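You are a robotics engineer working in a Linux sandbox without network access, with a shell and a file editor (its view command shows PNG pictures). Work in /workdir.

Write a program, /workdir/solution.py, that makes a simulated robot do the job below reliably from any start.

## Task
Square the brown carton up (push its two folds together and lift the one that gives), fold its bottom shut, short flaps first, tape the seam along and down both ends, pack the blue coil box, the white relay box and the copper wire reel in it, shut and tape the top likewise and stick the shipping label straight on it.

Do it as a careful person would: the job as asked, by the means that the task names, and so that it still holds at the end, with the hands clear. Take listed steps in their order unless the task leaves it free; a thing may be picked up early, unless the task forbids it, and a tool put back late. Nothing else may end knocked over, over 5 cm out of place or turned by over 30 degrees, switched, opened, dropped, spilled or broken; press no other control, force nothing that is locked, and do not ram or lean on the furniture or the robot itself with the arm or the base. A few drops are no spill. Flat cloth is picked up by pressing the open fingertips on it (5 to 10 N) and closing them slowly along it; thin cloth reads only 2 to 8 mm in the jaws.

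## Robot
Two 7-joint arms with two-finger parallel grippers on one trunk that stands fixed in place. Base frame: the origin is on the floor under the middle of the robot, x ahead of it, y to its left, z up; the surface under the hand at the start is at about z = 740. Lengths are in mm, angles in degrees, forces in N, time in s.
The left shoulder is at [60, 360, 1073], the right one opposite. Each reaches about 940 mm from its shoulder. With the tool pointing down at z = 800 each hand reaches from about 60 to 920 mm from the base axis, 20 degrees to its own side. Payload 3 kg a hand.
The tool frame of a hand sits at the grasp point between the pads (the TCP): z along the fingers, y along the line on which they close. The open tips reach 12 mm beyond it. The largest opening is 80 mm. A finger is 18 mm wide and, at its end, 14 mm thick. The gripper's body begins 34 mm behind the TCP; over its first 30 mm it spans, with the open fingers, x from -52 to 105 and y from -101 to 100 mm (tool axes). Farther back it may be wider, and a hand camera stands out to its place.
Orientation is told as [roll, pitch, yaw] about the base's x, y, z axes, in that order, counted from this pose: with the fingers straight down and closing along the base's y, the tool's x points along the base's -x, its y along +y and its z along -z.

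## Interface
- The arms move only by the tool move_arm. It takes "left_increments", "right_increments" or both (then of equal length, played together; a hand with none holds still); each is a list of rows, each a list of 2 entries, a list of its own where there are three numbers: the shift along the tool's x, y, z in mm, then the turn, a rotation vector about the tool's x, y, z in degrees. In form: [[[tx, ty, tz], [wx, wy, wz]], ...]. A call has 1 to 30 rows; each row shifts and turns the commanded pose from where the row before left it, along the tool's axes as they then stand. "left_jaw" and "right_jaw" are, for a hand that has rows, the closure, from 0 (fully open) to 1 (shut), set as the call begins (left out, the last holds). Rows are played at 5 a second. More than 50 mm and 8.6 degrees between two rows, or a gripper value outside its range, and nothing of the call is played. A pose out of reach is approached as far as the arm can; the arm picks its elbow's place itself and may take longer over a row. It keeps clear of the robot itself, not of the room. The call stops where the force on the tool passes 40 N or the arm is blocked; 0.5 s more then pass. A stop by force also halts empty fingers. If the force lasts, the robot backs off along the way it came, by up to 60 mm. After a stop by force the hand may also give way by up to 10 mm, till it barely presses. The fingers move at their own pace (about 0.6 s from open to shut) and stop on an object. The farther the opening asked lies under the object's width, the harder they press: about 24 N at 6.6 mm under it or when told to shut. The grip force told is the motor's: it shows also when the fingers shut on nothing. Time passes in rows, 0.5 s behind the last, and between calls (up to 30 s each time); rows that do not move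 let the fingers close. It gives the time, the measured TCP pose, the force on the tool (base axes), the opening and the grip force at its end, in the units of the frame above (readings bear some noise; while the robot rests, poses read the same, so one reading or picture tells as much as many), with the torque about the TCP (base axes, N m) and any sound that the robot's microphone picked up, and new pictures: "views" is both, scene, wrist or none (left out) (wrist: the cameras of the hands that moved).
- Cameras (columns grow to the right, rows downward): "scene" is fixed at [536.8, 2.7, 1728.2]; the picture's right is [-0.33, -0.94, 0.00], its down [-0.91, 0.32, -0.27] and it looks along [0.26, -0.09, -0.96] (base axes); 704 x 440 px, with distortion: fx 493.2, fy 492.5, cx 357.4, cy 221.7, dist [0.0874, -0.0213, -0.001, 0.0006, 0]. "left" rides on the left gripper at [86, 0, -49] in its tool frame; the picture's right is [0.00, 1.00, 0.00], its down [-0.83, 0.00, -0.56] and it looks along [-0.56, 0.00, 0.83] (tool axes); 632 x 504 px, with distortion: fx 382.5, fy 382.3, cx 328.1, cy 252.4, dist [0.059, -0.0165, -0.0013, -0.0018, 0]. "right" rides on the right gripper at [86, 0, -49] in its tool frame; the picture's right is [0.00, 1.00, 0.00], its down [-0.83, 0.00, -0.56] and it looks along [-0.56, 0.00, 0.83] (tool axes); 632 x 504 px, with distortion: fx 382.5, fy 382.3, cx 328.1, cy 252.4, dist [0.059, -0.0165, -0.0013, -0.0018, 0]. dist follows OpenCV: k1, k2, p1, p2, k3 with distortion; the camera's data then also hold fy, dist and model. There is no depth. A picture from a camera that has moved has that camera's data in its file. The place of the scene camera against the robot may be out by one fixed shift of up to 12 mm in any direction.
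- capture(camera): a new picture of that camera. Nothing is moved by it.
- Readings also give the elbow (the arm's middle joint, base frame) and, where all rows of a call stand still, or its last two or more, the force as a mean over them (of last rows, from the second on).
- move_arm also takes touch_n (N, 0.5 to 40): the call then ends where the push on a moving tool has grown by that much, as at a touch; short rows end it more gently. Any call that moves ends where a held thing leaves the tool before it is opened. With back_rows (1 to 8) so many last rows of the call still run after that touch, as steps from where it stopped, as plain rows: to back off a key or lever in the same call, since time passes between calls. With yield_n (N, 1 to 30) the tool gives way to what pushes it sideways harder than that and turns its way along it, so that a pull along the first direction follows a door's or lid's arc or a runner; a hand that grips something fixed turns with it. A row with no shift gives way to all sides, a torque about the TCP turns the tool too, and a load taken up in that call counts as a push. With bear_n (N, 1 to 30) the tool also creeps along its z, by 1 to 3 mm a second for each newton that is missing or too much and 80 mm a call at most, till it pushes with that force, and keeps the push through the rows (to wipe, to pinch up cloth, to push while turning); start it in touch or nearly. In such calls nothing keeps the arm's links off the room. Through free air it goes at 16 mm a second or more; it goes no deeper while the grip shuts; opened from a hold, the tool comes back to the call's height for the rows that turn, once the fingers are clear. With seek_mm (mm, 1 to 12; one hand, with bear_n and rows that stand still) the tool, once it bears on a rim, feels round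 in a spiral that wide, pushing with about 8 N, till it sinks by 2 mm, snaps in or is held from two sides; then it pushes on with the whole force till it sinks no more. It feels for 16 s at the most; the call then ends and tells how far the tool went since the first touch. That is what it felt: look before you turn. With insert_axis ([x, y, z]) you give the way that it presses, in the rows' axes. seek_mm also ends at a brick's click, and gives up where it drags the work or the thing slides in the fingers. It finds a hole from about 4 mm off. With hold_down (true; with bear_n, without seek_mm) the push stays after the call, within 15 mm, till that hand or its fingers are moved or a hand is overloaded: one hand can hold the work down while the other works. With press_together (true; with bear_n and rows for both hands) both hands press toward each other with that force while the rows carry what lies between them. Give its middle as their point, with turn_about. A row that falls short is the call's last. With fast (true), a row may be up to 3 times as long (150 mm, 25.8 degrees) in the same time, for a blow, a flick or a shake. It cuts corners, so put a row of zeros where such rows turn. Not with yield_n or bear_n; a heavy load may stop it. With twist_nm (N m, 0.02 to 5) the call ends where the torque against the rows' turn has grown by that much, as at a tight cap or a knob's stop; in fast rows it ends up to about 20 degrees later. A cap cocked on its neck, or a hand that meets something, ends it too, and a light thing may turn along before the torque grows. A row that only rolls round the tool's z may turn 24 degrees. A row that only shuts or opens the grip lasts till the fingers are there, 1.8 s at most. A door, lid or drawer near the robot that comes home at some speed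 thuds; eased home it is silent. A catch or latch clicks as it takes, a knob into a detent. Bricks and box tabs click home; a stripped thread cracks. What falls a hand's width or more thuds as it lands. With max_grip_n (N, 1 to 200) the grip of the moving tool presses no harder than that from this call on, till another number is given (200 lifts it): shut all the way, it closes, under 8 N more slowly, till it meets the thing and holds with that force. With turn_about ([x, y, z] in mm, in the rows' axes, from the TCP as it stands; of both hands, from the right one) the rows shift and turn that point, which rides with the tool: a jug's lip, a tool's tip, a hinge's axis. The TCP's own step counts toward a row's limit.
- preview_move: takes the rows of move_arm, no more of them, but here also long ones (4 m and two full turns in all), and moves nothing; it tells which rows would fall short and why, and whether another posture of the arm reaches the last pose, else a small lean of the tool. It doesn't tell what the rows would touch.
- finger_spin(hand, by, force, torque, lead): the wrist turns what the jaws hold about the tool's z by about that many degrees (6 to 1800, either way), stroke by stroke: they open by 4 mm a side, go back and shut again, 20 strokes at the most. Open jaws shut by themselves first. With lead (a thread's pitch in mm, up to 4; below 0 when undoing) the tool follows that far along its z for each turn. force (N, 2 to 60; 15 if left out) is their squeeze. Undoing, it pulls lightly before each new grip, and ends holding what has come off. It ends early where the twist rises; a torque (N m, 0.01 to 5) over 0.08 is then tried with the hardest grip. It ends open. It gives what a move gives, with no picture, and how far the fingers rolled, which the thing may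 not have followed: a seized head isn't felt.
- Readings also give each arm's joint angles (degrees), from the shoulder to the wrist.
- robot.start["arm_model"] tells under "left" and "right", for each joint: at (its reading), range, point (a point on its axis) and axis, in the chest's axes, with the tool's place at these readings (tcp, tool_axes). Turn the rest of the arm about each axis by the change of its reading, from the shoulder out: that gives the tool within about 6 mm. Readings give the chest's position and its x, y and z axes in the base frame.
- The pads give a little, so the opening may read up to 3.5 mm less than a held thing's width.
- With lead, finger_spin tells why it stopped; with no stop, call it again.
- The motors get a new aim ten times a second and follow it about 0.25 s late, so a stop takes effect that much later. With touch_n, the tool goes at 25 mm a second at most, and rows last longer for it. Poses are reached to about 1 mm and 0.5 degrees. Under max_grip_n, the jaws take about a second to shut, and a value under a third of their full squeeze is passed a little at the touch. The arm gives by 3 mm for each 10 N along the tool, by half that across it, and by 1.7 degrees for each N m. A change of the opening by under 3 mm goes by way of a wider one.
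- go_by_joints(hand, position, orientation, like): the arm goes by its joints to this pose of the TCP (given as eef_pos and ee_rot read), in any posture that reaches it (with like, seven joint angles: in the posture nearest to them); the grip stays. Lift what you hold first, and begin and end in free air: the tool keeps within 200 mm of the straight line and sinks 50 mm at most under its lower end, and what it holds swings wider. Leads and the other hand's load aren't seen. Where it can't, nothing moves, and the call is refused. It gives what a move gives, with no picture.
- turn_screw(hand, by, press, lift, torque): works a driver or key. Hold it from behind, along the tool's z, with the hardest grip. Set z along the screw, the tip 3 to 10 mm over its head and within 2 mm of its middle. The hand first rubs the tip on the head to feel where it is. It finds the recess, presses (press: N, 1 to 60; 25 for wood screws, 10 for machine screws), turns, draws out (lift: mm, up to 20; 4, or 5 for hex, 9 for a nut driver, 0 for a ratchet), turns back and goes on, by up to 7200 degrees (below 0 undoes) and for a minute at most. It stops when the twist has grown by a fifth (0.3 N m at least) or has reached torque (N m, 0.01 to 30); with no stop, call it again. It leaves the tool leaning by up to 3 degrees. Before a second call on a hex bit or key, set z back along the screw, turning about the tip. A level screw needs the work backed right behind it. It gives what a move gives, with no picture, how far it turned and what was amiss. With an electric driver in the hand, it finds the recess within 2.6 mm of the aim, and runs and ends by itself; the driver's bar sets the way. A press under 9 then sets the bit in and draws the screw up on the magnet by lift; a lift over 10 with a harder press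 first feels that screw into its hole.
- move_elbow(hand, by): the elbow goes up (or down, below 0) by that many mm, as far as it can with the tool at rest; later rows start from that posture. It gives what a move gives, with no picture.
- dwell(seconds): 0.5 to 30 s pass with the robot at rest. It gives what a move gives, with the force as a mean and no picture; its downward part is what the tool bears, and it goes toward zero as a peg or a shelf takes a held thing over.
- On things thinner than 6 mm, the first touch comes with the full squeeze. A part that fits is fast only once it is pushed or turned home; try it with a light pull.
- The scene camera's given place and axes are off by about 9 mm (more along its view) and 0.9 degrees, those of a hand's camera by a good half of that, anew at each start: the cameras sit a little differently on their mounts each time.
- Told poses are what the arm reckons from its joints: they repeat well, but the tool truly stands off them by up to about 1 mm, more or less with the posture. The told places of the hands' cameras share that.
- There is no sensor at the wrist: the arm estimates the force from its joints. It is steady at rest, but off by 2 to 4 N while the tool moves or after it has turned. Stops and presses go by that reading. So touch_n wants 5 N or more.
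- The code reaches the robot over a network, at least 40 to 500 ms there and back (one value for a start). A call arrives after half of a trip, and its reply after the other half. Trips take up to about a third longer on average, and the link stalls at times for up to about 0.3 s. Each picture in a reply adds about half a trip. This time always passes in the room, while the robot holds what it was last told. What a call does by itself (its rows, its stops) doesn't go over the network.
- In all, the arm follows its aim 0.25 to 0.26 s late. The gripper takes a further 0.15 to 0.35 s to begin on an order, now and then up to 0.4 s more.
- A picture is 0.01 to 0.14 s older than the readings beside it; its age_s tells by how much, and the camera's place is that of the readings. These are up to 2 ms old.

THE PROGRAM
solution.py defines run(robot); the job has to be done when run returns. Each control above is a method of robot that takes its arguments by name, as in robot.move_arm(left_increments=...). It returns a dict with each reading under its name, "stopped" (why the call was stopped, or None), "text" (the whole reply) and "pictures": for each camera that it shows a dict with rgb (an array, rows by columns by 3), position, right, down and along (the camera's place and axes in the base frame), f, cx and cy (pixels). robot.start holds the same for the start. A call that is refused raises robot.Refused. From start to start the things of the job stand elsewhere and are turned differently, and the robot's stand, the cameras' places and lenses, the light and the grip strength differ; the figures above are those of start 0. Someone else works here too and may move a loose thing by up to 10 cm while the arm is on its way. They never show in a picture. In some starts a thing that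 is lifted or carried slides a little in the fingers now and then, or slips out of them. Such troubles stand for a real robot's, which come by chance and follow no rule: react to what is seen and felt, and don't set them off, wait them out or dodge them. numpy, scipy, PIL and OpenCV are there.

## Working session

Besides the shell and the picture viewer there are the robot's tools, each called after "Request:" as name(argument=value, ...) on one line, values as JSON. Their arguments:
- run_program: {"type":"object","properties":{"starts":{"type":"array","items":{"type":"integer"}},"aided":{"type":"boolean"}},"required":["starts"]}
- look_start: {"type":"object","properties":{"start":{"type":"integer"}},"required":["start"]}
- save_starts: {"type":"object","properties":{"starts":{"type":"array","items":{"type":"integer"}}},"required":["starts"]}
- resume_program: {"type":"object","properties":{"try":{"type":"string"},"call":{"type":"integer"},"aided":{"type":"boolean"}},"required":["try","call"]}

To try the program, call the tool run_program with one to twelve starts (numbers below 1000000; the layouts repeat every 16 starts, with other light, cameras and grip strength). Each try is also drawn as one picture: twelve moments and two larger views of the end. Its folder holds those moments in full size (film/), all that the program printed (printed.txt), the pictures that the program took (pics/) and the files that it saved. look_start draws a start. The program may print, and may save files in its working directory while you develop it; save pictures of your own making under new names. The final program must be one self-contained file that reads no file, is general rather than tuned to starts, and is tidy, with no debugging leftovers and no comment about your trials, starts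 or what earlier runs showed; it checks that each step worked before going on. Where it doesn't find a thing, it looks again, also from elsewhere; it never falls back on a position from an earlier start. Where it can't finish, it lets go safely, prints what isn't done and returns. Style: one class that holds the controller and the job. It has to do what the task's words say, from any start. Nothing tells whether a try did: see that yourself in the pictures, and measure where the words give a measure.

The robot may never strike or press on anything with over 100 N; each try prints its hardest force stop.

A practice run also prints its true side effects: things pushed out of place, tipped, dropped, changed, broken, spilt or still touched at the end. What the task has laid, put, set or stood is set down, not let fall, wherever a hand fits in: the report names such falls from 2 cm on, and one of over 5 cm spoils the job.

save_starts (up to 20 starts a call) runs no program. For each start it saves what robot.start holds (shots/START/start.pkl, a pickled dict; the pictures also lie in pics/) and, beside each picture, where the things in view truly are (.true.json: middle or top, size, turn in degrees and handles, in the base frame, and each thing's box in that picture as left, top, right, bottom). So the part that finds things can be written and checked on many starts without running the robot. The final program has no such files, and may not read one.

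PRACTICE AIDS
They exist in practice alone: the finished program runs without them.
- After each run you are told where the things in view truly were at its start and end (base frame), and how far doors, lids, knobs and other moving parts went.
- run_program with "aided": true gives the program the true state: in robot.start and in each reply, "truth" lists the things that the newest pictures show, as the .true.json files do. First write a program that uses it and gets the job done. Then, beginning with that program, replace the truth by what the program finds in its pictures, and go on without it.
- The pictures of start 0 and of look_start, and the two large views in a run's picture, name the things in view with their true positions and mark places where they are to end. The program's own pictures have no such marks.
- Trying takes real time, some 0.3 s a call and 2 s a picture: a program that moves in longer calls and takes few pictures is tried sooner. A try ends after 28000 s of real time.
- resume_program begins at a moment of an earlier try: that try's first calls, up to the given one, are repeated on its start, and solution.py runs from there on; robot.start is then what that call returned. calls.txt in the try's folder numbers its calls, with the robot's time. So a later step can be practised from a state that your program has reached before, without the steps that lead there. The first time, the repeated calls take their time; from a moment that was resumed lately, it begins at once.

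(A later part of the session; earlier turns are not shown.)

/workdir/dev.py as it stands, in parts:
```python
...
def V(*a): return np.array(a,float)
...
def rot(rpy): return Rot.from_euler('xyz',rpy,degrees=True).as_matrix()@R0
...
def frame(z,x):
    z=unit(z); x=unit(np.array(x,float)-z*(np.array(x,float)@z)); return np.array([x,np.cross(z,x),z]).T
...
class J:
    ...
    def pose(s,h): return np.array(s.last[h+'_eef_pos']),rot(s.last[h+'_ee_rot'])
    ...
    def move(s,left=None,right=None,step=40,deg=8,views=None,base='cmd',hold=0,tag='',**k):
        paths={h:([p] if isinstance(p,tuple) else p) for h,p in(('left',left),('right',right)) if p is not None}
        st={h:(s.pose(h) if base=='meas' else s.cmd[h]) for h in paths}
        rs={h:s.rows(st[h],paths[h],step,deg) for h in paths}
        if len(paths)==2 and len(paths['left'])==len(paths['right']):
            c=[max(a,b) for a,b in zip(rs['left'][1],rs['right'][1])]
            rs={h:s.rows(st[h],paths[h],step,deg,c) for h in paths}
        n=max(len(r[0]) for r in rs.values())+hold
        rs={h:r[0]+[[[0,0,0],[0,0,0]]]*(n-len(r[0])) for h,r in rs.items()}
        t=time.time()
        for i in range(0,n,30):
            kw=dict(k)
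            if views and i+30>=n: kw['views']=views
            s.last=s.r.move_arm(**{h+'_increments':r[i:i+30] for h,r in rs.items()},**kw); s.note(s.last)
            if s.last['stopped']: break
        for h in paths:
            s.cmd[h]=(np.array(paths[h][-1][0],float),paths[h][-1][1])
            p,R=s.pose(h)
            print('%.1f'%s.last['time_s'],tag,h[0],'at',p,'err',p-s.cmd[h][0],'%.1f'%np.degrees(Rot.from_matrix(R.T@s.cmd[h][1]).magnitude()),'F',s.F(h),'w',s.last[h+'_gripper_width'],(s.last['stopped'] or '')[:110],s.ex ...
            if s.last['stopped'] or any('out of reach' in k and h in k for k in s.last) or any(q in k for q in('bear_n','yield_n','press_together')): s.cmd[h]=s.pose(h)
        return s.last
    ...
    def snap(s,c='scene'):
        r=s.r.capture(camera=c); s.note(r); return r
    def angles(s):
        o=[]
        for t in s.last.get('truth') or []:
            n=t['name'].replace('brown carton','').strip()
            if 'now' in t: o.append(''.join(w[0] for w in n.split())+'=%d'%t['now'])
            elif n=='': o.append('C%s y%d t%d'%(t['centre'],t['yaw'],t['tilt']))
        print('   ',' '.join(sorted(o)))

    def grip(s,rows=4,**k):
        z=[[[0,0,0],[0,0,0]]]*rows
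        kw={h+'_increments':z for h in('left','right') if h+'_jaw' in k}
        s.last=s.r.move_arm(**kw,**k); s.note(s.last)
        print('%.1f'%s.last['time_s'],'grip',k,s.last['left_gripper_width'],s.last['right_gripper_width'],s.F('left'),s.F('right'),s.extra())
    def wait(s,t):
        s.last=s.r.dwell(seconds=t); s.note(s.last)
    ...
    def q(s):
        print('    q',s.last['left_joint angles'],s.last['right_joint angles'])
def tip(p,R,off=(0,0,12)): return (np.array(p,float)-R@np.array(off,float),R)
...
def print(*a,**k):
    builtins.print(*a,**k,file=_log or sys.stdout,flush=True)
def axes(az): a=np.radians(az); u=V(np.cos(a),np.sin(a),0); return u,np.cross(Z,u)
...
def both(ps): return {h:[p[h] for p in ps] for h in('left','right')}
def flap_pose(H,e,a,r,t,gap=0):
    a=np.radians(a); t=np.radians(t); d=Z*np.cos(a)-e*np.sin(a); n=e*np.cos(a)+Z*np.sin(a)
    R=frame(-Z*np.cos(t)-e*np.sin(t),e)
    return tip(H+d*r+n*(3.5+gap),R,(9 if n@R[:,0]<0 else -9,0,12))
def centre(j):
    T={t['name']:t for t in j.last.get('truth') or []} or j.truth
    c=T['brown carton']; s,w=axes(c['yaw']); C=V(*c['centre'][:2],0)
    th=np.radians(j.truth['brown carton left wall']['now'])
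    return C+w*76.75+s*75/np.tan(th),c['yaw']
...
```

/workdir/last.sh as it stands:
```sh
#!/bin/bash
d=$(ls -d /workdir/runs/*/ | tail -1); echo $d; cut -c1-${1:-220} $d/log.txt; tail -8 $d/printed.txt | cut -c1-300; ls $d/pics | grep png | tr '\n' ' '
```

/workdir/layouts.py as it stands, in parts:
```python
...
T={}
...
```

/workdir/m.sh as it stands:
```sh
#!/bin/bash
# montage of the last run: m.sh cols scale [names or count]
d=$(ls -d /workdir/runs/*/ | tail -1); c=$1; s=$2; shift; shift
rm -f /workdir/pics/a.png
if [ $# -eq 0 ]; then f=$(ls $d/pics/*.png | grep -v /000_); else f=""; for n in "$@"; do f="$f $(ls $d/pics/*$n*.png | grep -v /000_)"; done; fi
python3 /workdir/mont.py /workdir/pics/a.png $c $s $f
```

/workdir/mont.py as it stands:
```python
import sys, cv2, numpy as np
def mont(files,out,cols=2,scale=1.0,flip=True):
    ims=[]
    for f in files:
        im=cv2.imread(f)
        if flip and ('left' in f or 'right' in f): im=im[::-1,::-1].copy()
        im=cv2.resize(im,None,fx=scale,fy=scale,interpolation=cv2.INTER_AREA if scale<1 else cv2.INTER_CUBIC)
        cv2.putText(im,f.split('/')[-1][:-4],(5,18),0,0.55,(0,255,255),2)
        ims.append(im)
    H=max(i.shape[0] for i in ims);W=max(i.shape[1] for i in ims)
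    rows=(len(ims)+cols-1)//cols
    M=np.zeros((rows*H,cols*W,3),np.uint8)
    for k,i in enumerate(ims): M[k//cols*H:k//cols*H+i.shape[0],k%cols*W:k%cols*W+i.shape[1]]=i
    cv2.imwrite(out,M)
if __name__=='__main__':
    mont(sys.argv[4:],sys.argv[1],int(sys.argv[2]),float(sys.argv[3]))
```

```bash
cd /workdir; ./last.sh; ./m.sh 3 0.8
```

```text
/workdir/runs/026_start9/
    C[573.0, -129.0, 866.0] y-90 t90 bbf=0 bw=90 fbf=0 lbf=0 ltf=0 lw=89 rbf=0 rtf=0 rw=89
133.7  r at [ 573.8 -128.7  975.2] err [0.5 0.3 0.2] 0.2 F [0.3 0.5 0.9] w 55.5  
135.7 grip {'right_jaw': 1} 44.0 3.3 [-1.2  0.8  0. ] [0.5 0.6 0.6] 
    C[573.0, -129.0, 866.0] y-90 t90 bbf=0 bw=90 fbf=0 ftf=0 lbf=0 ltf=0 lw=89 rbf=0 rtf=0 rw=89
139.3  r at [ 641.3 -186.4  975.2] err [-0.4  0.  -0.8] 0.4 F [-0.1  0.9  1.6] w 3.3  
    C[642.0, -187.0, 867.0] y-30 t90 bbf=0 bw=96 fbf=0 ftf=0 lbf=0 ltf=0 lw=83 rbf=0 rtf=0 rw=83
141.2 grip {'right_jaw': 0.5} 44.0 40.3 [-2.9 -0.4  1.5] [1.  2.4 2.2] 
142.4  r at [ 642.1 -186.6 1059.7] err [ 0.5 -0.2 -0.3] 0.3 F [-0.3  2.  -0.3] w 40.3  
    C[641.0, -188.0, 866.0] y-30 t90 bbf=0 bw=96 fbf=0 ftf=0 lbf=0 ltf=0 lw=83 rbf=0 rtf=0 rw=83
[ 686.7 -125.7    0. ] -30.0
146.8  l at [716.6 -74.3 989.6] err [0.6 0.6 0.2] 0.2 F [-2.7 -1.8 -0.9] w 55.9  
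146.8  r at [ 657.5 -176.6  989. ] err [ 0.2 -0.1 -0.4] 0.3 F [2.8 2.2 2.1] w 56.2  
    C[641.0, -188.0, 866.0] y-30 t90 bbf=0 btf=0 bw=96 fbf=0 ftf=0 lbf=0 ltf=0 lw=83 rbf=0 rtf=0 rw=83
    q [3.2, 70.9, 68.0, 45.7, -41.7, 83.8, -76.4] [-23.3, 16.2, 39.6, 119.6, 7.1, 33.9, -51.2]
149.8  l at [749.8 -17.1 932.3] err [0.6 0.3 2.6] 0.3 F [-4.7 -1.1  3.4] w 55.9  
149.8  r at [ 624.  -234.6  931.1] err [-0.1 -0.5  1.4] 0.5 F [1.1 3.3 8.9] w 56.2  
    C[643.0, -188.0, 866.0] y-30 t90 bbf=-89 btf=0 bw=95 fbf=-90 ftf=0 lbf=0 ltf=0 lw=84 rbf=0 rtf=0 rw=84
152.6  l at [ 747.5  -15.6 1049. ] err [-2.   1.2  0.5] 0.5 F [-2.7 -3.1 -0.5] w 55.9  
152.6  r at [ 623.8 -234.8 1048.5] err [ 0.  -0.2 -0. ] 0.2 F [1.8 1.9 1.7] w 56.2  
    C[643.0, -188.0, 866.0] y-30 t90 bbf=-45 btf=1 bw=95 fbf=-45 ftf=0 lbf=0 ltf=0 lw=84 rbf=0 rtf=0 rw=84
[ 688.  -125.3    0. ] -30.0
156.3  l at [ 559.9  -51.9 1032.9] err [-4.8  2.3 56. ] 0.6 F [ 0.2 -2.6 -1.7] w 55.9  {'right hand out of reach, approached as far as the arm can': 'row 12 (row 12: the arm is stretched; short by 6.0 mm and 2.0 degrees)
156.3  r at [ 805.5 -198.2 1037.7] err [-2.9 -3.3 56.1] 2.5 F [2.8 4.3 4.6] w 56.2  {'right hand out of reach, approached as far as the arm can': 'row 12 (row 12: the arm is stretched; short by 6.0 mm and 2.0 degrees)'}
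    C[643.0, -188.0, 866.0] y-30 t90 bbf=-45 bw=95 fbf=-45 ftf=0 lbf=0 ltf=0 lw=84 rbf=0 rtf=0 rw=84
    q [-9.9, 14.8, 49.4, 121.7, -39.6, 22.1, 39.1] [2.7, 64.5, 32.4, 24.0, -22.7, 100.3, -131.3]
162.0  l at [619.3 -85.8 961.4] err [-3.9  2.1 56.6] 0.7 F [-1.1 -1.8 -0.5] w 55.9  
162.0  r at [ 750.3 -162.2  904.3] err [-0.2 -0.7  0.1] 0.2 F [3.5 3.3 5.1] w 56.2  
    C[602.0, -167.0, 870.0] y-24 t90 bbf=-44 btf=1 bw=95 fbf=-45 ftf=0 lbf=0 lw=84 rbf=-6 rtf=0 rw=84
    q [3.4, 32.7, 37.2, 106.1, -50.7, 25.1, 43.7] [-7.5, 55.3, 33.8, 64.9, -14.7, 78.7, -128.9]
164.6  l at [ 600.3  -74.5 1066.4] err [-5.2  3.2 55.8] 0.8 F [-0.4 -1.7 -0.9] w 55.9  
164.6  r at [ 781.8 -180.1 1006.6] err [-0.1 -0.5  0.6] 0.3 F [3.1 4.2 2.7] w 56.2  
    C[607.0, -170.0, 866.0] y-24 t90 bbf=-44 btf=1 bw=95 fbf=-45 ftf=0 lbf=0 lw=84 rbf=-1 rtf=0 rw=84
167.8  r at [ 622.7 -298.9 1028.5] err [-0.1 -0.7 -0.4] 0.2 F [3.5 3.  3. ] w 56.2  
    C[607.0, -170.0, 866.0] y-24 t90 bbf=-44 btf=1 bw=95 fbf=-45 ftf=0 lbf=0 ltf=0 lw=84 rbf=-1 rw=84
[ 645.3 -103.     0. ] -24.0
171.0  l at [ 656.4  -62.4 1036. ] err [-5.9  2.5 57.1] 0.6 F [-0.3 -2.9 -1. ] w 79.9  
    C[607.0, -170.0, 866.0] y-24 t90 bbf=-44 btf=1 bw=95 fbf=-45 ftf=0 lbf=0 ltf=0 lw=84 rbf=-1 rtf=0 rw=84
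173.0  l at [657.8 -62.  951. ] err [-4.5  2.9 56.1] 0.6 F [-2.3 -0.9 -2.3] w 79.9  
    C[607.0, -170.0, 866.0] y-24 t90 bbf=-44 btf=1 bw=95 fbf=-45 ftf=0 lbf=0 ltf=0 lw=84 rbf=-1 rtf=0 rw=84
190.3  l at [ 657.5  -62.3 1034.5] err [-4.8  2.6 55.6] 0.6 F [-3.  -1.  -0.8] w 79.9  
    C[607.0, -170.0, 866.0] y-24 t90 bbf=-44 btf=1 bw=95 fbf=-45 ftf=0 lbf=0 ltf=0 lw=84 rbf=-1 rtf=0 rw=84
192.3  l at [657.2 -62.9 950.6] err [-5.1  2.  55.7] 0.6 F [-2.2 -1.3  0.6] w 79.9  
    C[607.0, -169.0, 866.0] y-24 t90 bbf=-44 btf=1 bw=95 fbf=-45 ftf=0 lbf=0 ltf=0 lw=84 rbf=-1 rtf=0 rw=84
209.6  l at [ 656.8  -62.6 1034.7] err [-5.5  2.3 55.8] 0.6 F [-3.3 -3.  -1.2] w 79.9  
    C[607.0, -169.0, 866.0] y-24 t90 bbf=-44 btf=1 bw=95 fbf=-45 ftf=0 lbf=0 ltf=0 lw=84 rbf=-1 rtf=0 rw=84
098_scene.png 105_scene.png 110_scene.png 116_scene.png 126_scene.png 
```

```bash
cd /workdir; python3 - <<'E'
s=open('dev.py').read()
s=s.replace("any('out of reach' in k and h in k for k in s.last)","any('out of reach' in k for k in s.last)")
s=s.replace("            if s.last['stopped']: break\n","            if s.last['stopped'] or any('out of reach' in k for k in s.last): break\n")
s=s.replace("        t=time.time()\n","        t=time.time()\n        for h in paths:\n            m=min(reach(h,*p) for p in paths[h])\n            if m<12: print('   !! reach margin',h,round(m))\n")
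s+='''
def reach(h,p,R):
    z=R[:,2]; v=np.array(p)-210*z-V(60,360 if h=='left' else -360,1073); a=v@z
    return 719-np.hypot(a,np.linalg.norm(v-a*z)-88)
'''
open('dev.py','w').write(s)
E
grep -n "" runs/026_start9/calls.txt | sed -n 70,84p
python3 - <<'E'
import sys; sys.path.insert(0,'/workdir')
from dev import *
C=V(686,-125,0); s,w=axes(-30); H=C+Z*913
for a,r,t,g in[(0,100,-12,18),(0,100,0,18),(0,58,-12,15),(0,58,0,15),(30,55,5,0),(60,46,12,0),(80,40,18,0),(70,40,10,50),(70,40,0,70)]:
    print(a,r,t,round(reach('right',*flap_pose(H+s*110,s,a,r,t,g))))
E
```

```text
70:70 127.6 s move_arm
71:71 127.8 s capture
72:72 133.7 s move_arm
73:73 135.7 s move_arm
74:74 139.3 s move_arm
75:75 141.2 s move_arm
76:76 142.4 s move_arm
77:77 142.5 s capture
78:78 146.8 s move_arm
79:79 149.8 s move_arm
80:80 152.6 s move_arm
81:81 152.8 s capture
82:82 156.3 s move_arm
83:83 162.0 s move_arm
84:84 164.6 s move_arm
0 100 -12 58
0 100 0 22
0 58 -12 68
0 58 0 33
30 55 5 51
60 46 12 44
80 40 18 41
70 40 10 30
70 40 0 50
```

```bash
cd /workdir; cat > solution.py <<'E'
import sys; sys.path.insert(0,'/workdir')
from dev import *
from dev import print
def run(robot):
    j=J(robot); j.snap(); j.angles()
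    C,az=centre(j); print(C,az); s,w=axes(az); H=C+Z*913
    def S(a,r,tl,tr,gap=0): return dict(left=flap_pose(H-s*110,-s,a,r,tl,gap),right=flap_pose(H+s*110,s,a,r,tr,gap))
    j.move(**both([S(0,105,30,0,18),S(0,58,30,0,15)])); j.angles(); j.q()
    r=lambda a: np.interp(a,[20,80],[58,40])
    j.move(**both([S(a,r(a),28,np.interp(a,[0,80],[1,18])) for a in range(0,131,10)]),step=12,hold=5); j.angles(); j.q()
    j.move(**both([S(100,40,28,18),S(70,40,28,18,8),S(70,40,28,5,60)]),step=15); j.angles()
    j.move(right=flap_pose(H+s*30-w*75,-w,0,110,30,90)); j.snap(); j.angles()
    C,az=centre(j); print(C,az); s,w=axes(az); H=C+Z*917
    Rh=frame(-Z-w*.15,w)
    j.move(left=[tip(H+w*40+Z*75,Rh),tip(H+w*40+Z*50,Rh)],left_jaw=0); j.angles()
    for k in range(2):
        j.move(left=tip(H+w*40-Z*34,Rh),step=12); j.angles(); j.wait(15)
        j.move(left=tip(H+w*40+Z*50,Rh),step=20); j.angles()
    j.snap()
E
```

```text
(no output)
```

Request:
resume_program(try="026_start9", call=80, aided=true)

```text
start 9: the program ran to its end; ended at 211 s after 14 calls; force stops 0; side effects: none; picture: runs/027_start9/film.png
truly, at the start (base frame, mm): brown carton middle [694.0, -136.0, 742.0], turned -81.0 degrees; blue coil box middle [724.0, 60.0, 758.0], turned -120.0 degrees; brown carton inside top [650.0, -143.0, 818.0], turned -81.0 degrees; white relay box middle [668.0, 259.0, 757.0], turned 141.0 degrees; copper wire reel middle [762.0, 212.0, 760.0], turned -32.0 degrees; shipping label middle [864.0, 142.0, 815.0], turned -114.0 degrees; brown carton left bottom flap middle [604.0, -115.0, 748.0], turned to 0.0 degrees (shut 90.0, open 0.0); brown carton front bottom flap middle [606.0, -150.0, 742.0], turned to 0.0 degrees (shut 90.0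, open 0.0); brown carton back bottom flap middle [629.0, -298.0, 751.0], turned to 0.0 degrees (shut 90.0, open 0.0); brown carton left wall middle [688.0, -101.0, 748.0], turned to 2.0 degrees (shut 90.0, open 0.0); masking tape middle [790.0, 355.0, 752.0], turned -90.0 degrees; brown carton back wall middle [717.0, -284.0, 751.0], turned to 178.0 degrees (shut 90.0, open 0.0); label feeder middle [894.0, 129.0, 777.0], turned -114.0 degrees; brown carton left top flap middle [772.0, -88.0, 748.0], turned to 0.0 degrees (shut 90.0, open 0.0); brown carton front top flap middle [781.0, -122.0, 742.0], turned to 0.0 degrees (shut 90.0, open 0.0); brown carton back top flap middle [805.0, -270.0, 751.0], turned to 0.0 degrees (shut 90.0, open 0.0)
truly, at the end (base frame, mm): brown carton middle [649.0, -209.0, 866.0], turned -32.0 degrees; blue coil box middle [621.0, 150.0, 758.0], turned 0.0 degrees; white relay box middle [668.0, 259.0, 757.0], turned 141.0 degrees; copper wire reel middle [762.0, 212.0, 760.0], turned -32.0 degrees; shipping label middle [864.0, 142.0, 815.0], turned -114.0 degrees; brown carton back bottom flap middle [751.0, -59.0, 944.0], turned to -45.0 degrees (shut 90.0, open 0.0); brown carton left bottom flap middle [628.0, -107.0, 924.0], turned to 72.9 degrees (shut 90.0, open 0.0); brown carton front bottom flap middle [634.0, -232.0, 944.0], turned to -45.4 degrees (shut 90.0, open 0.0); brown carton right bottom flap middle [759.0, -186.0, 930.0], turned to 64.6 degrees (shut 90.0, open 0.0); brown carton back wall middle [736.0, -82.0, 866.0], turned to 92.6 degrees (shut 90.0, open 0.0); brown carton left wall middle [598.0, -86.0, 866.0], turned to 87.4 degrees (shut 90.0, open 0.0); brown carton right wall middle [787.0, -205.0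, 866.0], turned to 87.4 degrees (shut 90.0, open 0.0); brown carton back top flap middle [737.0, -81.0, 778.0], turned to -1.5 degrees (shut 90.0, open 0.0); brown carton left top flap middle [598.0, -86.0, 782.0], turned to -0.0 degrees (shut 90.0, open 0.0); brown carton right top flap middle [787.0, -205.0, 782.0], turned to 0.0 degrees (shut 90.0, open 0.0); brown carton front top flap middle [649.0, -208.0, 778.0], turned to 1.4 degrees (shut 90.0, open 0.0)
truly, parts that move: brown carton left bottom flap turns from 90 (shut) to 0 (open) degrees: 0 at the start, 0 to 122.1 on the way, 72.9 at the end; brown carton front bottom flap turns from 90 (shut) to 0 (open) degrees: 0 at the start, -90.6 to 0.2 on the way, -45.4 at the end; brown carton back bottom flap turns from 90 (shut) to 0 (open) degrees: 0 at the start, -89.4 to 0 on the way, -45 at the end; brown carton left wall turns from 90 (shut) to 0 (open) degrees: 2 at the start, 2 to 90.1 on the way, 87.4 at the end; brown carton back wall turns from 90 (shut) to 0 (open) degrees: 178 at the start, 89.9 to 178 on the way, 92.6 at the end; brown carton left top flap turns from 90 (shut) to 0 (open) degrees: 0 at the start, 0 to 0 on the way, -0 at the end; brown carton front top flap turns from 90 (shut) to 0 (open) degrees: 0 at the start, -0.1 to 1.4 on the way, 1.4 at the end; brown carton back top flap turns from 90 (shut) to 0 (open) degrees: 0 at the start, -6.8 to 1.4 on the way, -1.5 at the end
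```

```bash
cd /workdir; ./last.sh; ./m.sh 3 0.8
```

```text
/workdir/runs/027_start9/
    C[643.0, -188.0, 866.0] y-30 t90 bbf=-45 btf=1 bw=95 fbf=-45 ftf=0 lbf=0 ltf=0 lw=84 rbf=0 rtf=0 rw=84
[ 688.  -125.3    0. ] -30.0
156.5  l at [563.7 -54.  977.1] err [-1.   0.2  0.2] 0.3 F [ 0.  -1.1 -2.1] w 55.9  
156.5  r at [ 806.9 -194.   982.1] err [-0.2  0.1 -0.9] 0.3 F [1.9 4.5 5.5] w 56.2  
    C[643.0, -188.0, 866.0] y-30 t90 bbf=-45 bw=95 fbf=-45 ftf=0 lbf=0 ltf=0 lw=84 rbf=0 rtf=0 rw=84
    q [-1.3, 20.9, 39.4, 120.7, -51.6, 18.4, 48.5] [-6.5, 51.6, 33.5, 59.8, -26.6, 75.6, -127.0]
161.5  l at [624.2 -88.3 908.6] err [ 1.  -0.4  3.8] 0.3 F [ 2.  -3.7  5.9] w 55.9  
161.5  r at [ 749.6 -159.8  906.2] err [-0.9  1.7  2. ] 0.1 F [-2.2  3.2  9.3] w 56.2  
    C[652.0, -193.0, 866.0] y-30 t90 bbf=-49 btf=1 bw=89 fbf=-47 lbf=122 ltf=0 lw=90 rbf=121 rtf=0 rw=90
    q [7.0, 38.5, 32.7, 103.6, -57.1, 22.5, 48.6] [-9.1, 56.4, 37.0, 64.5, -17.2, 79.3, -127.8]
164.1  l at [ 607.7  -78.8 1001.5] err [-0.8  0.6  0.3] 0.2 F [-0.6 -2.  -1.8] w 55.9  
164.1  r at [ 778.1 -177.6  996.6] err [-0.1 -0.2 -0.9] 0.1 F [3.9 3.7 3.2] w 56.2  
    C[653.0, -193.0, 866.0] y-32 t90 bbf=-44 btf=1 bw=93 fbf=-45 lbf=65 ltf=0 lw=86 rbf=64 rtf=0 rw=86
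167.2  r at [ 622.4 -298.3 1028.5] err [-0.4 -0.1 -0.4] 0.4 F [3.5 3.  3. ] w 56.2  
    C[653.0, -193.0, 866.0] y-32 t90 bbf=-44 btf=1 bw=93 fbf=-45 ftf=0 lbf=65 ltf=0 lw=86 rbf=64 rw=86
[ 697.1 -130.1    0. ] -32.0
   !! reach margin left -6
171.5  l at [715.8 -94.2 979.6] err [-3.5  0.4  0.7] 1.9 F [-1.6 -1.9 -1. ] w 79.9  
    C[653.0, -193.0, 866.0] y-32 t90 bbf=-44 btf=1 bw=93 fbf=-45 lbf=65 ltf=0 lw=86 rbf=64 rtf=0 rw=86
   !! reach margin left 6
173.6  l at [718.1 -93.2 901.4] err [-1.2  1.4  6.5] 2.1 F [-0.5  0.4 10.9] w 79.9  
    C[651.0, -207.0, 866.0] y-32 t90 bbf=-65 btf=-6 bw=92 fbf=-45 lbf=118 ltf=0 lw=87 rbf=110 rtf=0 rw=87
   !! reach margin left -2
191.7  l at [716.  -94.5 978.4] err [-3.3  0.1 -0.5] 1.9 F [-3.2 -1.7 -1.8] w 79.9  
    C[650.0, -207.0, 866.0] y-31 t90 bbf=-44 btf=-1 bw=92 fbf=-45 lbf=70 ltf=0 lw=87 rbf=64 rtf=0 rw=87
   !! reach margin left 6
193.8  l at [717.5 -94.5 903.8] err [-1.8  0.1  8.9] 2.2 F [-3.4  0.7 15.2] w 79.9  
    C[653.0, -208.0, 866.0] y-32 t90 bbf=-47 btf=-1 bw=92 fbf=-45 lbf=118 ltf=0 lw=87 rbf=107 rtf=0 rw=87
   !! reach margin left -2
211.0  l at [715.2 -93.7 977.8] err [-4.1  0.9 -1.1] 1.9 F [-1.6 -0.9 -1.2] w 79.9  
    C[649.0, -209.0, 866.0] y-32 t90 bbf=-45 btf=-1 bw=92 fbf=-45 lbf=72 ltf=0 lw=87 rbf=64 rtf=0 rw=87
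112_scene.png 118_scene.png 128_scene.png 
```

```bash
cd /workdir
sed -n 81,88p runs/027_start9/calls.txt
cat > solution.py <<'E'
import sys; sys.path.insert(0,'/workdir')
from dev import *
from dev import print
def run(robot):
    j=J(robot); j.snap(); j.angles()
    C,az=centre(j); print(C,az); s,w=axes(az); H=C+Z*917
    Rh=frame(-Z+s*.1-w*.05,w)
    j.move(left=[tip(H+w*35+Z*75,Rh),tip(H+w*35+Z*50,Rh)],left_jaw=0); j.angles()
    j.move(left=tip(H+w*35-Z*20,Rh),step=12); j.angles()
    def Rr(a,r,t,gap=0): return flap_pose(H-w*75+s*20,-w,a,r,t,gap)
    j.move(right=[Rr(0,100,35,75),Rr(-46,68,35,15)],right_jaw=.5); j.angles()
    j.move(right=[Rr(a,np.interp(a,[-46,0],[66,58]),35) for a in range(-45,46,15)],step=15); j.angles()
    j.move(right=[Rr(a,55,35) for a in (55,65,75,85,92,96)],step=10); j.angles(); j.q()
    j.move(left=[tip(H+w*35+Z*70,Rh),tip(H+w*90-s*60+Z*100,Rh)]); j.snap(); j.angles()
    C,az=centre(j); print(C,az); s,w=axes(az); H=C+Z*917
    Rw=frame(-Z+s*1.0,-s); g=44
    def L(a,gap=0,up=0):
        r=np.radians(a)
        if a<0: p=H+w*(75-76*np.sin(r)+3.5)+Z*(76*np.cos(r)-18)
        else: p=H+w*(75-58*np.sin(r)+3.5*np.cos(r))+Z*(58*np.cos(r)+3.5*np.sin(r))
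        return tip(p+w*(gap-g/2)-s*85+Z*up,Rw,(9,0,12))
    j.move(left=[L(-46,15,70)],left_jaw=1-g/80); j.angles()
    j.move(left=L(-46,15)); j.angles()
    j.move(left=[L(a) for a in range(-45,46,15)],step=15); j.angles()
    j.move(left=[L(a) for a in (55,65,75,85,92,98)],step=10,hold=2); j.angles(); j.q()
    j.snap()
    p,R=j.pose('right'); j.move(right=[(p+Z*50-w*30,R),(p+Z*100-w*200,R)]); j.angles(); j.snap(); j.snap('left')
E
```

```text
81 152.8 s capture
82 156.5 s move_arm
83 161.5 s move_arm
84 164.1 s move_arm
85 167.2 s move_arm
86 167.3 s capture
87 171.5 s move_arm
88 173.6 s move_arm
```

Request:
resume_program(try="027_start9", call=85, aided=true)

```text
start 9: the program ran to its end; ended at 195 s after 16 calls; force stops 1, the hardest at 48 N; side effects: sp carton back bottom is still touched; sp carton front bottom is still touched; picture: runs/028_start9/film.png
truly, at the start (base frame, mm): brown carton middle [694.0, -136.0, 742.0], turned -81.0 degrees; blue coil box middle [724.0, 60.0, 758.0], turned -120.0 degrees; brown carton inside top [650.0, -143.0, 818.0], turned -81.0 degrees; white relay box middle [668.0, 259.0, 757.0], turned 141.0 degrees; copper wire reel middle [762.0, 212.0, 760.0], turned -32.0 degrees; shipping label middle [864.0, 142.0, 815.0], turned -114.0 degrees; brown carton left bottom flap middle [604.0, -115.0, 748.0], turned to 0.0 degrees (shut 90.0, open 0.0); brown carton front bottom flap middle [606.0, -150.0, 742.0], turned to 0.0 degrees (shut 90.0, open 0.0); brown carton back bottom flap middle [629.0, -298.0, 751.0], turned to 0.0 degrees (shut 90.0, open 0.0); brown carton left wall middle [688.0, -101.0, 748.0], turned to 2.0 degrees (shut 90.0, open 0.0); masking tape middle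 [790.0, 355.0, 752.0], turned -90.0 degrees; brown carton back wall middle [717.0, -284.0, 751.0], turned to 178.0 degrees (shut 90.0, open 0.0); label feeder middle [894.0, 129.0, 777.0], turned -114.0 degrees; brown carton left top flap middle [772.0, -88.0, 748.0], turned to 0.0 degrees (shut 90.0, open 0.0); brown carton front top flap middle [781.0, -122.0, 742.0], turned to 0.0 degrees (shut 90.0, open 0.0); brown carton back top flap middle [805.0, -270.0, 751.0], turned to 0.0 degrees (shut 90.0, open 0.0)
truly, at the end (base frame, mm): brown carton middle [662.0, -199.0, 866.0], turned -29.0 degrees; blue coil box middle [621.0, 150.0, 758.0], turned 0.0 degrees; brown carton inside top [699.0, -131.0, 911.0], turned -29.0 degrees; white relay box middle [668.0, 259.0, 757.0], turned 141.0 degrees; copper wire reel middle [762.0, 212.0, 760.0], turned -32.0 degrees; shipping label middle [864.0, 142.0, 815.0], turned -114.0 degrees; brown carton left bottom flap middle [637.0, -99.0, 913.0], turned to 89.7 degrees (shut 90.0, open 0.0); brown carton left wall middle [604.0, -79.0, 866.0], turned to 87.4 degrees (shut 90.0, open 0.0); brown carton front bottom flap middle [681.0, -165.0, 917.0], turned to 89.8 degrees (shut 90.0, open 0.0); brown carton back bottom flap middle [724.0, -101.0, 917.0], turned to 90.0 degrees (shut 90.0, open 0.0); brown carton back wall middle [742.0, -67.0, 866.0], turned to 92.6 degrees (shut 90.0, open 0.0); brown carton left top flap middle [604.0, -79.0, 781.0], turned to -0.0 degrees (shut 90.0, open 0.0); brown carton right bottom flap middle [767.0, -167.0, 913.0], turned to 89.7 degrees (shut 90.0, open 0.0); brown carton front top flap middle [662.0, -198.0, 778.0], turned to 0.8 degrees (shut 90.0, open 0.0); brown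 carton right wall middle [800.0, -187.0, 866.0], turned to 87.4 degrees (shut 90.0, open 0.0); brown carton right top flap middle [800.0, -187.0, 782.0], turned to 0.1 degrees (shut 90.0, open 0.0)
truly, parts that move: brown carton left bottom flap turns from 90 (shut) to 0 (open) degrees: 0 at the start, 0 to 123.9 on the way, 89.7 at the end; brown carton front bottom flap turns from 90 (shut) to 0 (open) degrees: 0 at the start, -45.7 to 89.8 on the way, 89.8 at the end; brown carton back bottom flap turns from 90 (shut) to 0 (open) degrees: 0 at the start, -52.2 to 90 on the way, 90 at the end; brown carton left wall turns from 90 (shut) to 0 (open) degrees: 2 at the start, 2 to 89.6 on the way, 87.4 at the end; brown carton back wall turns from 90 (shut) to 0 (open) degrees: 178 at the start, 90.4 to 178 on the way, 92.6 at the end; brown carton left top flap turns from 90 (shut) to 0 (open) degrees: 0 at the start, 0 to 0 on the way, -0 at the end; brown carton front top flap turns from 90 (shut) to 0 (open) degrees: 0 at the start, 0 to 2.1 on the way, 0.8 at the end; brown carton back top flap turns from 90 (shut) to 0 (open) degrees: 0 at the start, -3 to 1.2 on the way, 0.9 at the end
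```

```bash
cd /workdir; ./last.sh; ./m.sh 3 0.8
```

```text
/workdir/runs/028_start9/
    C[654.0, -195.0, 866.0] y-31 t90 bbf=-44 btf=0 bw=93 fbf=-45 ftf=0 lbf=66 ltf=0 lw=86 rbf=64 rw=86
[ 697.2 -131.4    0. ] -31.0
170.7  l at [714.3 -99.4 979.3] err [-0.2  0.9  0.4] 0.4 F [-1.9 -1.4 -0.8] w 79.9  
    C[654.0, -195.0, 866.0] y-31 t90 bbf=-44 btf=0 bw=93 fbf=-45 lbf=66 ltf=0 lw=86 rbf=64 rtf=0 rw=86
172.6  l at [715.8 -98.  914.5] err [1.3 2.3 5.6] 0.8 F [-3.8  1.7 11.1] w 79.9  
    C[655.0, -202.0, 866.0] y-32 t90 bbf=-51 btf=-2 bw=92 fbf=-45 ftf=1 lbf=110 ltf=0 lw=87 rbf=96 rw=87
173.8  r at [ 636.6 -269.7  955.7] err [0.  1.5 0.1] 0.2 F [2.5 2.3 3.3] w 40.3  
    C[655.0, -203.0, 866.0] y-32 t90 bbf=-52 btf=-3 bw=92 fbf=-45 ftf=2 lbf=110 ltf=0 lw=87 rbf=96 rw=87
177.2  r at [ 687.7 -185.7  965.8] err [-0.6 -0.5  0.6] 0.2 F [ 0.5 -3.   5.3] w 40.3  
    C[656.0, -201.0, 868.0] y-32 t91 bbf=-51 btf=-2 bw=92 fbf=47 ftf=1 lbf=110 ltf=0 lw=87 rbf=96 rw=87
179.7  r at [ 703.8 -158.3  934.6] err [-0.6  0.1  4.9] 0.3 F [ 1.2 -1.9 11.1] w 40.3  
    C[657.0, -201.0, 866.0] y-32 t90 bbf=-52 btf=0 bw=92 fbf=89 ftf=1 lbf=111 ltf=0 lw=87 rbf=96 rw=87
    q [8.3, 66.7, 52.4, 56.3, -48.9, 69.2, -69.6] [-19.2, 29.2, 37.4, 115.6, 28.3, 17.8, -73.6]
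181.2  l at [716.3 -91.4 929.5] err [ 24.9 -69.1 -99.4] 3.3 F [-1.2 -0.7  1. ] w 79.9 stopped in row 3 (right hand): the force on the tool passed its limit at 48 N (the readings are from after the 
    C[661.0, -196.0, 866.0] y-31 t90 bbf=-44 btf=1 bw=91 fbf=74 ftf=0 lbf=91 ltf=0 lw=88 rbf=88 rw=88
[ 702.8 -131.6    0. ] -31.0
184.7  l at [ 692.9   21.4 1036.6] err [-0.2 -0.1 -0. ] 0.9 F [-0.6 -4.2 -4.1] w 43.7  
    C[661.0, -198.0, 866.0] y-31 t90 bbf=-44 btf=1 bw=92 fbf=74 ftf=1 lbf=89 lw=88 rbf=88 rtf=0 rw=88
185.8  l at [692.5  21.1 966.1] err [-0.6 -0.4 -0.5] 0.9 F [-0.6 -3.1 -0.9] w 43.7  
    C[661.0, -198.0, 866.0] y-31 t90 bbf=-44 btf=1 bw=92 fbf=74 ftf=1 lbf=89 lw=88 rbf=88 rtf=0 rw=88
189.2  l at [634.7 -74.3 976.8] err [-0.8 -0.   1.5] 0.8 F [1.5 0.9 0.9] w 44.0  
    C[662.0, -199.0, 866.0] y-29 t90 bbf=39 btf=0 bw=92 fbf=74 ftf=1 lbf=89 lw=87 rbf=88 rtf=0 rw=87
192.3  l at [623.2 -93.2 933.2] err [-2.4 -2.3  6. ] 1.1 F [-1.  -2.8  7.2] w 43.3  
    C[662.0, -199.0, 866.0] y-29 t90 bbf=90 bw=92 fbf=89 ftf=1 lbf=89 ltf=0 lw=87 rbf=89 rtf=0 rw=87
    q [14.1, 35.0, 21.4, 102.1, -99.3, 8.3, 91.2] [-20.4, 27.9, 38.9, 115.7, 29.2, 18.3, -74.4]
194.7  r at [ 601.7 -328.7 1065.1] err [-0.6 -0.7 15.1] 1.6 F [3.1 3.6 3.9] w 40.3  
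    C[662.0, -199.0, 866.0] y-29 t90 bbf=90 btf=0 bw=92 fbf=89 ftf=0 lbf=89 ltf=0 lw=87 rbf=89 rw=87
120_scene.png 128_scene.png 134_scene.png 136_scene.png 137_left.png 
```

```bash
cd /workdir
tail -3 runs/028_start9/calls.txt; cat runs/011_start11/solution.py; python3 - <<'E'
import sys; sys.path.insert(0,'/workdir')
from layouts import T
for s in T: print(s,{k:v for k,v in T[s].get('red tape gun',{}).items() if k!='box'})
E
```

```text
99 194.7 s move_arm
100 194.8 s capture
101 195.1 s capture
import sys; sys.path.insert(0,'/workdir')
from dev import *
from dev import print
def run(robot):
    j=J(robot)
    O=V(669,-51,740); a=np.radians(13)
    u=V(np.cos(a),np.sin(a),0); w=np.cross(Z,u)
    def st(n):
        g=[t for t in j.last['truth'] if 'gun' in t['name']]
        g=g[0] if g else dict(centre=0,yaw=0,tilt=0)
        print('>>',n,g['centre'],g['yaw'],g['tilt'],'w',j.last['right_gripper_width'],j.last.get('right_mean force'),j.last['right_wrist_torque'],j.F('left'),j.last['stopped'],j.extra())
    def gun(roller,g):
        g=np.radians(g); f=u*np.cos(g)-Z*np.sin(g); n=u*np.sin(g)+Z*np.cos(g)
        return roller-f*178+n*36,frame(w,-f)
    r0=O-w*150+u*80+Z*24.3
    j.move(right=gun(r0+Z*60,70),step=25,deg=6,left=None,hold=3); st('air')
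    RL=frame(turn(u,-25)@-Z,w)
    j.move(left=[tip(O+w*0+Z*100,RL),tip(O+w*0+Z*25,RL)],left_jaw=0.1)
    j.move(left=tip(O+w*0+Z*0,RL),touch_n=6,step=3)
    j.move(left=(j.cmd['left'][0]-Z*7,j.cmd['left'][1]),views='both',hold=3); j.snap('right')
    j.move(right=gun(r0+Z*8,70),step=15,hold=3); st(8)
    for dz in (4,0,-3,-6):
        j.move(right=gun(r0+Z*dz,70),step=15,hold=3); st(dz)
    for du in (10,20,40,80,120):
        j.move(right=gun(r0-Z*6-u*du,70),step=8,hold=3); st(du)
    j.snap('left'); j.snap('scene')
0 {'name': 'red tape gun', 'centre': [764.0, -491.0, 769.0], 'size': [307.0, 125.0, 58.0], 'yaw': 10.0, 'tilt': 0, 'foot_top_z': [740.0, 798.0], 'handles': [[675.0, -524.0, 769.0]]}
1 {'name': 'red tape gun', 'centre': [767.0, -580.0, 769.0], 'size': [307.0, 125.0, 58.0], 'yaw': -8.0, 'tilt': 0, 'foot_top_z': [740.0, 798.0], 'handles': [[672.0, -583.0, 769.0]]}
2 {'name': 'red tape gun', 'centre': [805.0, -617.0, 769.0], 'size': [307.0, 125.0, 58.0], 'yaw': 6.0, 'tilt': 0, 'foot_top_z': [740.0, 798.0], 'handles': [[714.0, -644.0, 769.0]]}
3 {}
4 {}
5 {'name': 'red tape gun', 'centre': [762.0, -648.0, 769.0], 'size': [307.0, 125.0, 58.0], 'yaw': 12.0, 'tilt': 0, 'foot_top_z': [740.0, 798.0], 'handles': [[674.0, -684.0, 769.0]]}
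6 {}
7 {}
8 {}
9 {}
10 {'name': 'red tape gun', 'centre': [764.0, -393.0, 769.0], 'size': [307.0, 125.0, 58.0], 'yaw': 33.0, 'tilt': 0, 'foot_top_z': [740.0, 798.0], 'handles': [[695.0, -458.0, 769.0]]}
11 {}
12 {}
13 {}
14 {}
15 {}
```

View /workdir/pics/a.png

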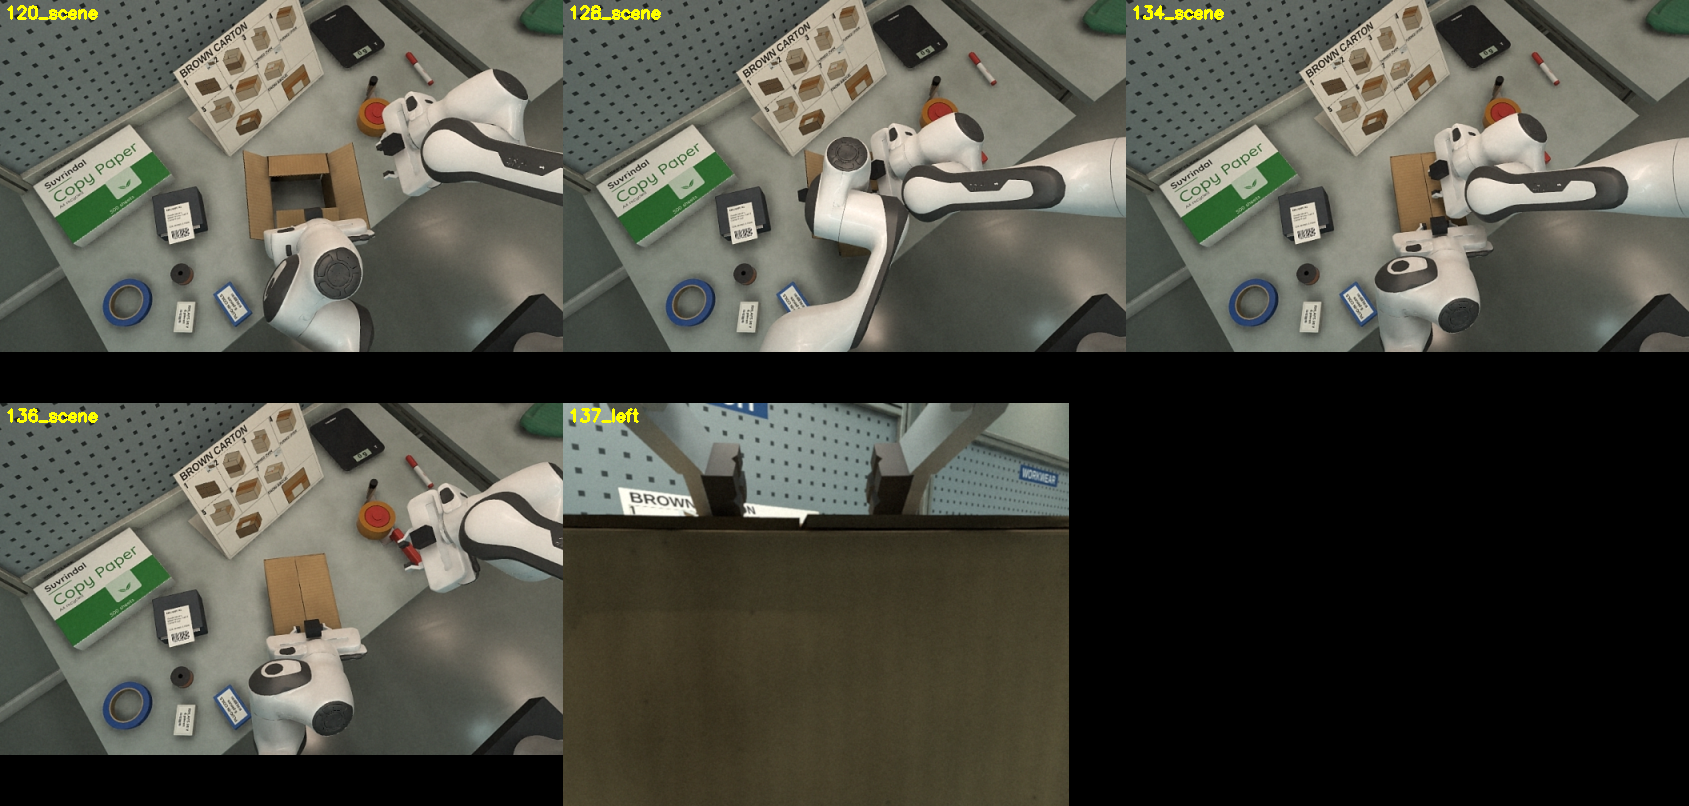

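```bash
cd /workdir; cat >> dev.py <<'E'
def gun(P,az,g):
    u,w=axes(az); g=np.radians(g); f=u*np.cos(g)-Z*np.sin(g); n=u*np.sin(g)+Z*np.cos(g)
    return P-178*f+36*n,frame(w,-f)
def gunstate(j):
    g=[t for t in j.last.get('truth') or [] if 'gun' in t['name']]
    if g:
        p,R=j.pose('right'); print('    gun in hand',R.T@(V(*g[0]['centre'])-p),g[0]['yaw'],g[0]['tilt'])
    o=[{k:v for k,v in t.items() if k!='box'} for t in j.last.get('truth') or [] if 'tape' in t['name'] and 'gun' not in t['name'] and 'mask' not in t['name']]
    if o: print(o)
E
cat > solution.py <<'E'
import sys; sys.path.insert(0,'/workdir')
from dev import *
from dev import print
def run(robot):
    j=J(robot)
    p,R=j.pose('left'); j.move(left=(p-Z*7,R),right=(V(520,-560,1050),rot([0,0,0])),right_jaw=.25); j.snap(); j.angles()
    C,az=centre(j); print(C,az); s,w=axes(az); T=C+Z*920.5
    g=j.truth['red tape gun']; print(g); f,_=axes(g['yaw']); P=V(*g['handles'][0])+f*57; R=frame(-Z,-f)
    j.move(right=[(P+Z*120,R),(P,R)]); j.grip(right_jaw=1); gunstate(j)
    j.move(right=(P+Z*200,R),step=30); gunstate(j)
    j.move(right=[gun(T+s*150-w*150+Z*20,az,80),gun(T+s*150+Z*20,az,88)],step=30,deg=6); j.q(); gunstate(j); j.snap()
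    j.move(right=gun(T+s*140-Z*55,az,88),step=20,hold=3); j.angles(); gunstate(j); j.snap(); j.snap('right')
E
```

```text
(no output)
```

Request:
resume_program(try="028_start9", call=99, aided=true)

```text
start 9: the program ran to its end; ended at 214 s after 10 calls; force stops 1, the hardest at 48 N; side effects: sp carton back bottom is still touched; sp carton front bottom is still touched; sp gun is still touched; picture: runs/029_start9/film.png
truly, at the start (base frame, mm): brown carton middle [694.0, -136.0, 742.0], turned -81.0 degrees; blue coil box middle [724.0, 60.0, 758.0], turned -120.0 degrees; brown carton inside top [650.0, -143.0, 818.0], turned -81.0 degrees; white relay box middle [668.0, 259.0, 757.0], turned 141.0 degrees; copper wire reel middle [762.0, 212.0, 760.0], turned -32.0 degrees; shipping label middle [864.0, 142.0, 815.0], turned -114.0 degrees; brown carton left bottom flap middle [604.0, -115.0, 748.0], turned to 0.0 degrees (shut 90.0, open 0.0); brown carton front bottom flap middle [606.0, -150.0, 742.0], turned to 0.0 degrees (shut 90.0, open 0.0); brown carton back bottom flap middle [629.0, -298.0, 751.0], turned to 0.0 degrees (shut 90.0, open 0.0); brown carton left wall middle [688.0, -101.0, 748.0], turned to 2.0 degrees (shut 90.0, open 0.0); masking tape middle [790.0, 355.0, 752.0], turned -90.0 degrees; brown carton back wall middle [717.0, -284.0, 751.0], turned to 178.0 degrees (shut 90.0, open 0.0); label feeder middle [894.0, 129.0, 777.0], turned -114.0 degrees; brown carton left top flap middle [772.0, -88.0, 748.0], turned to 0.0 degrees (shut 90.0, open 0.0); brown carton front top flap middle [781.0, -122.0, 742.0], turned to 0.0 degrees (shut 90.0, open 0.0); brown carton back top flap middle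 [805.0, -270.0, 751.0], turned to 0.0 degrees (shut 90.0, open 0.0)
truly, at the end (base frame, mm): brown carton middle [662.0, -199.0, 866.0], turned -29.0 degrees; blue coil box middle [621.0, 150.0, 758.0], turned 0.0 degrees; brown carton inside top [699.0, -132.0, 911.0], turned -29.0 degrees; white relay box middle [668.0, 259.0, 757.0], turned 141.0 degrees; copper wire reel middle [762.0, 212.0, 760.0], turned -32.0 degrees; shipping label middle [864.0, 142.0, 815.0], turned -114.0 degrees; brown carton left bottom flap middle [637.0, -99.0, 913.0], turned to 90.0 degrees (shut 90.0, open 0.0); red tape gun middle [866.0, -224.0, 1009.0], turned -32.0 degrees; brown carton left wall middle [604.0, -79.0, 866.0], turned to 87.4 degrees (shut 90.0, open 0.0); brown carton front bottom flap middle [680.0, -166.0, 917.0], turned to 90.3 degrees (shut 90.0, open 0.0); brown carton back bottom flap middle [723.0, -101.0, 917.0], turned to 90.3 degrees (shut 90.0, open 0.0); brown carton back wall middle [742.0, -68.0, 866.0], turned to 92.6 degrees (shut 90.0, open 0.0); brown carton right bottom flap middle [767.0, -168.0, 913.0], turned to 90.0 degrees (shut 90.0, open 0.0); brown carton right wall middle [800.0, -187.0, 866.0], turned to 87.4 degrees (shut 90.0, open 0.0); leaflet middle [1096.0, -276.0, 873.0], turned -82.0 degrees; label feeder middle [894.0, 129.0, 777.0], turned -114.0 degrees
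truly, parts that move: brown carton left bottom flap turns from 90 (shut) to 0 (open) degrees: 0 at the start, 0 to 111.1 on the way, 90 at the end; brown carton front bottom flap turns from 90 (shut) to 0 (open) degrees: 0 at the start, -45.5 to 90.3 on the way, 90.3 at the end; brown carton back bottom flap turns from 90 (shut) to 0 (open) degrees: 0 at the start, -52.2 to 90.3 on the way, 90.3 at the end; brown carton left wall turns from 90 (shut) to 0 (open) degrees: 2 at the start, 2 to 88.1 on the way, 87.4 at the end; brown carton back wall turns from 90 (shut) to 0 (open) degrees: 178 at the start, 91.9 to 178 on the way, 92.6 at the end; brown carton left top flap turns from 90 (shut) to 0 (open) degrees: 0 at the start, 0 to 0 on the way, 0 at the end; brown carton front top flap turns from 90 (shut) to 0 (open) degrees: 0 at the start, 0 to 2.1 on the way, 0.9 at the end; brown carton back top flap turns from 90 (shut) to 0 (open) degrees: 0 at the start, 0 to 0 on the way, 0 at the end
```

```bash
cd /workdir; ./last.sh; ./m.sh 2 1; tail -3 runs/029_start9/calls.txt
```

```text
/workdir/runs/029_start9/
197.1  l at [623.4 -92.8 932.4] err [-0.2  0.   6.4] 0.4 F [-0.5 -2.5 19.2] w 43.7  
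197.1  r at [ 520.3 -560.2 1049.3] err [ 0.3 -0.2 -0.7] 0.4 F [2.4 2.7 1.3] w 60.3  
    C[662.0, -199.0, 866.0] y-29 t90 bbf=90 bw=92 fbf=90 ftf=0 lbf=90 lw=87 rbf=90 rtf=0 rw=87
[ 702.2 -133.5    0. ] -29.0
{'name': 'red tape gun', 'centre': [758.0, -507.0, 769.0], 'size': [307.0, 125.0, 58.0], 'yaw': -8.0, 'tilt': 0, 'foot_top_z': [740.0, 798.0], 'handles': [[663.0, -511.0, 769.0]]}
200.1  r at [ 719.8 -517.8  768.9] err [ 0.4  1.1 -0.1] 0.2 F [1.1 2.  2.4] w 60.3  
202.3 grip {'right_jaw': 1} 43.7 21.8 [ 0.7 -3.3 18.9] [0.9 3.2 0.2] 
    gun in hand [-35.9  17.1  -0.5] -8.0 0
204.7  r at [ 719.9 -518.3  968.4] err [ 0.5  0.6 -0.6] 0.5 F [ 0.4  0.4 -2.4] w 21.8  
    gun in hand [-36.1  17.4  -0.9] -8.0 0
211.1  r at [ 858.4 -219.3 1119. ] err [-1.   1.4 -0.6] 0.4 F [ 0.5  0.1 -1.4] w 21.8  
    q [14.2, 35.1, 21.4, 101.8, -101.3, 8.4, 93.0] [-39.3, 54.3, 61.5, 82.2, 65.9, 38.3, 58.0]
    gun in hand [-36.6  16.5  -0.3] -19.0 90
213.3  r at [ 850.1 -214.9 1044.4] err [-0.6  0.9 -0.2] 0.2 F [-0.7  0.1 -0.1] w 21.8  
    C[662.0, -199.0, 866.0] y-29 t90 bbf=90 bw=92 fbf=90 lbf=90 lw=87 rbf=90 rtf=0 rw=87
    gun in hand [-36.   17.   -0.2] -31.0 90
140_scene.png 146_scene.png 148_scene.png 149_right.png 107 213.3 s move_arm
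108 213.5 s capture
109 213.7 s capture
```

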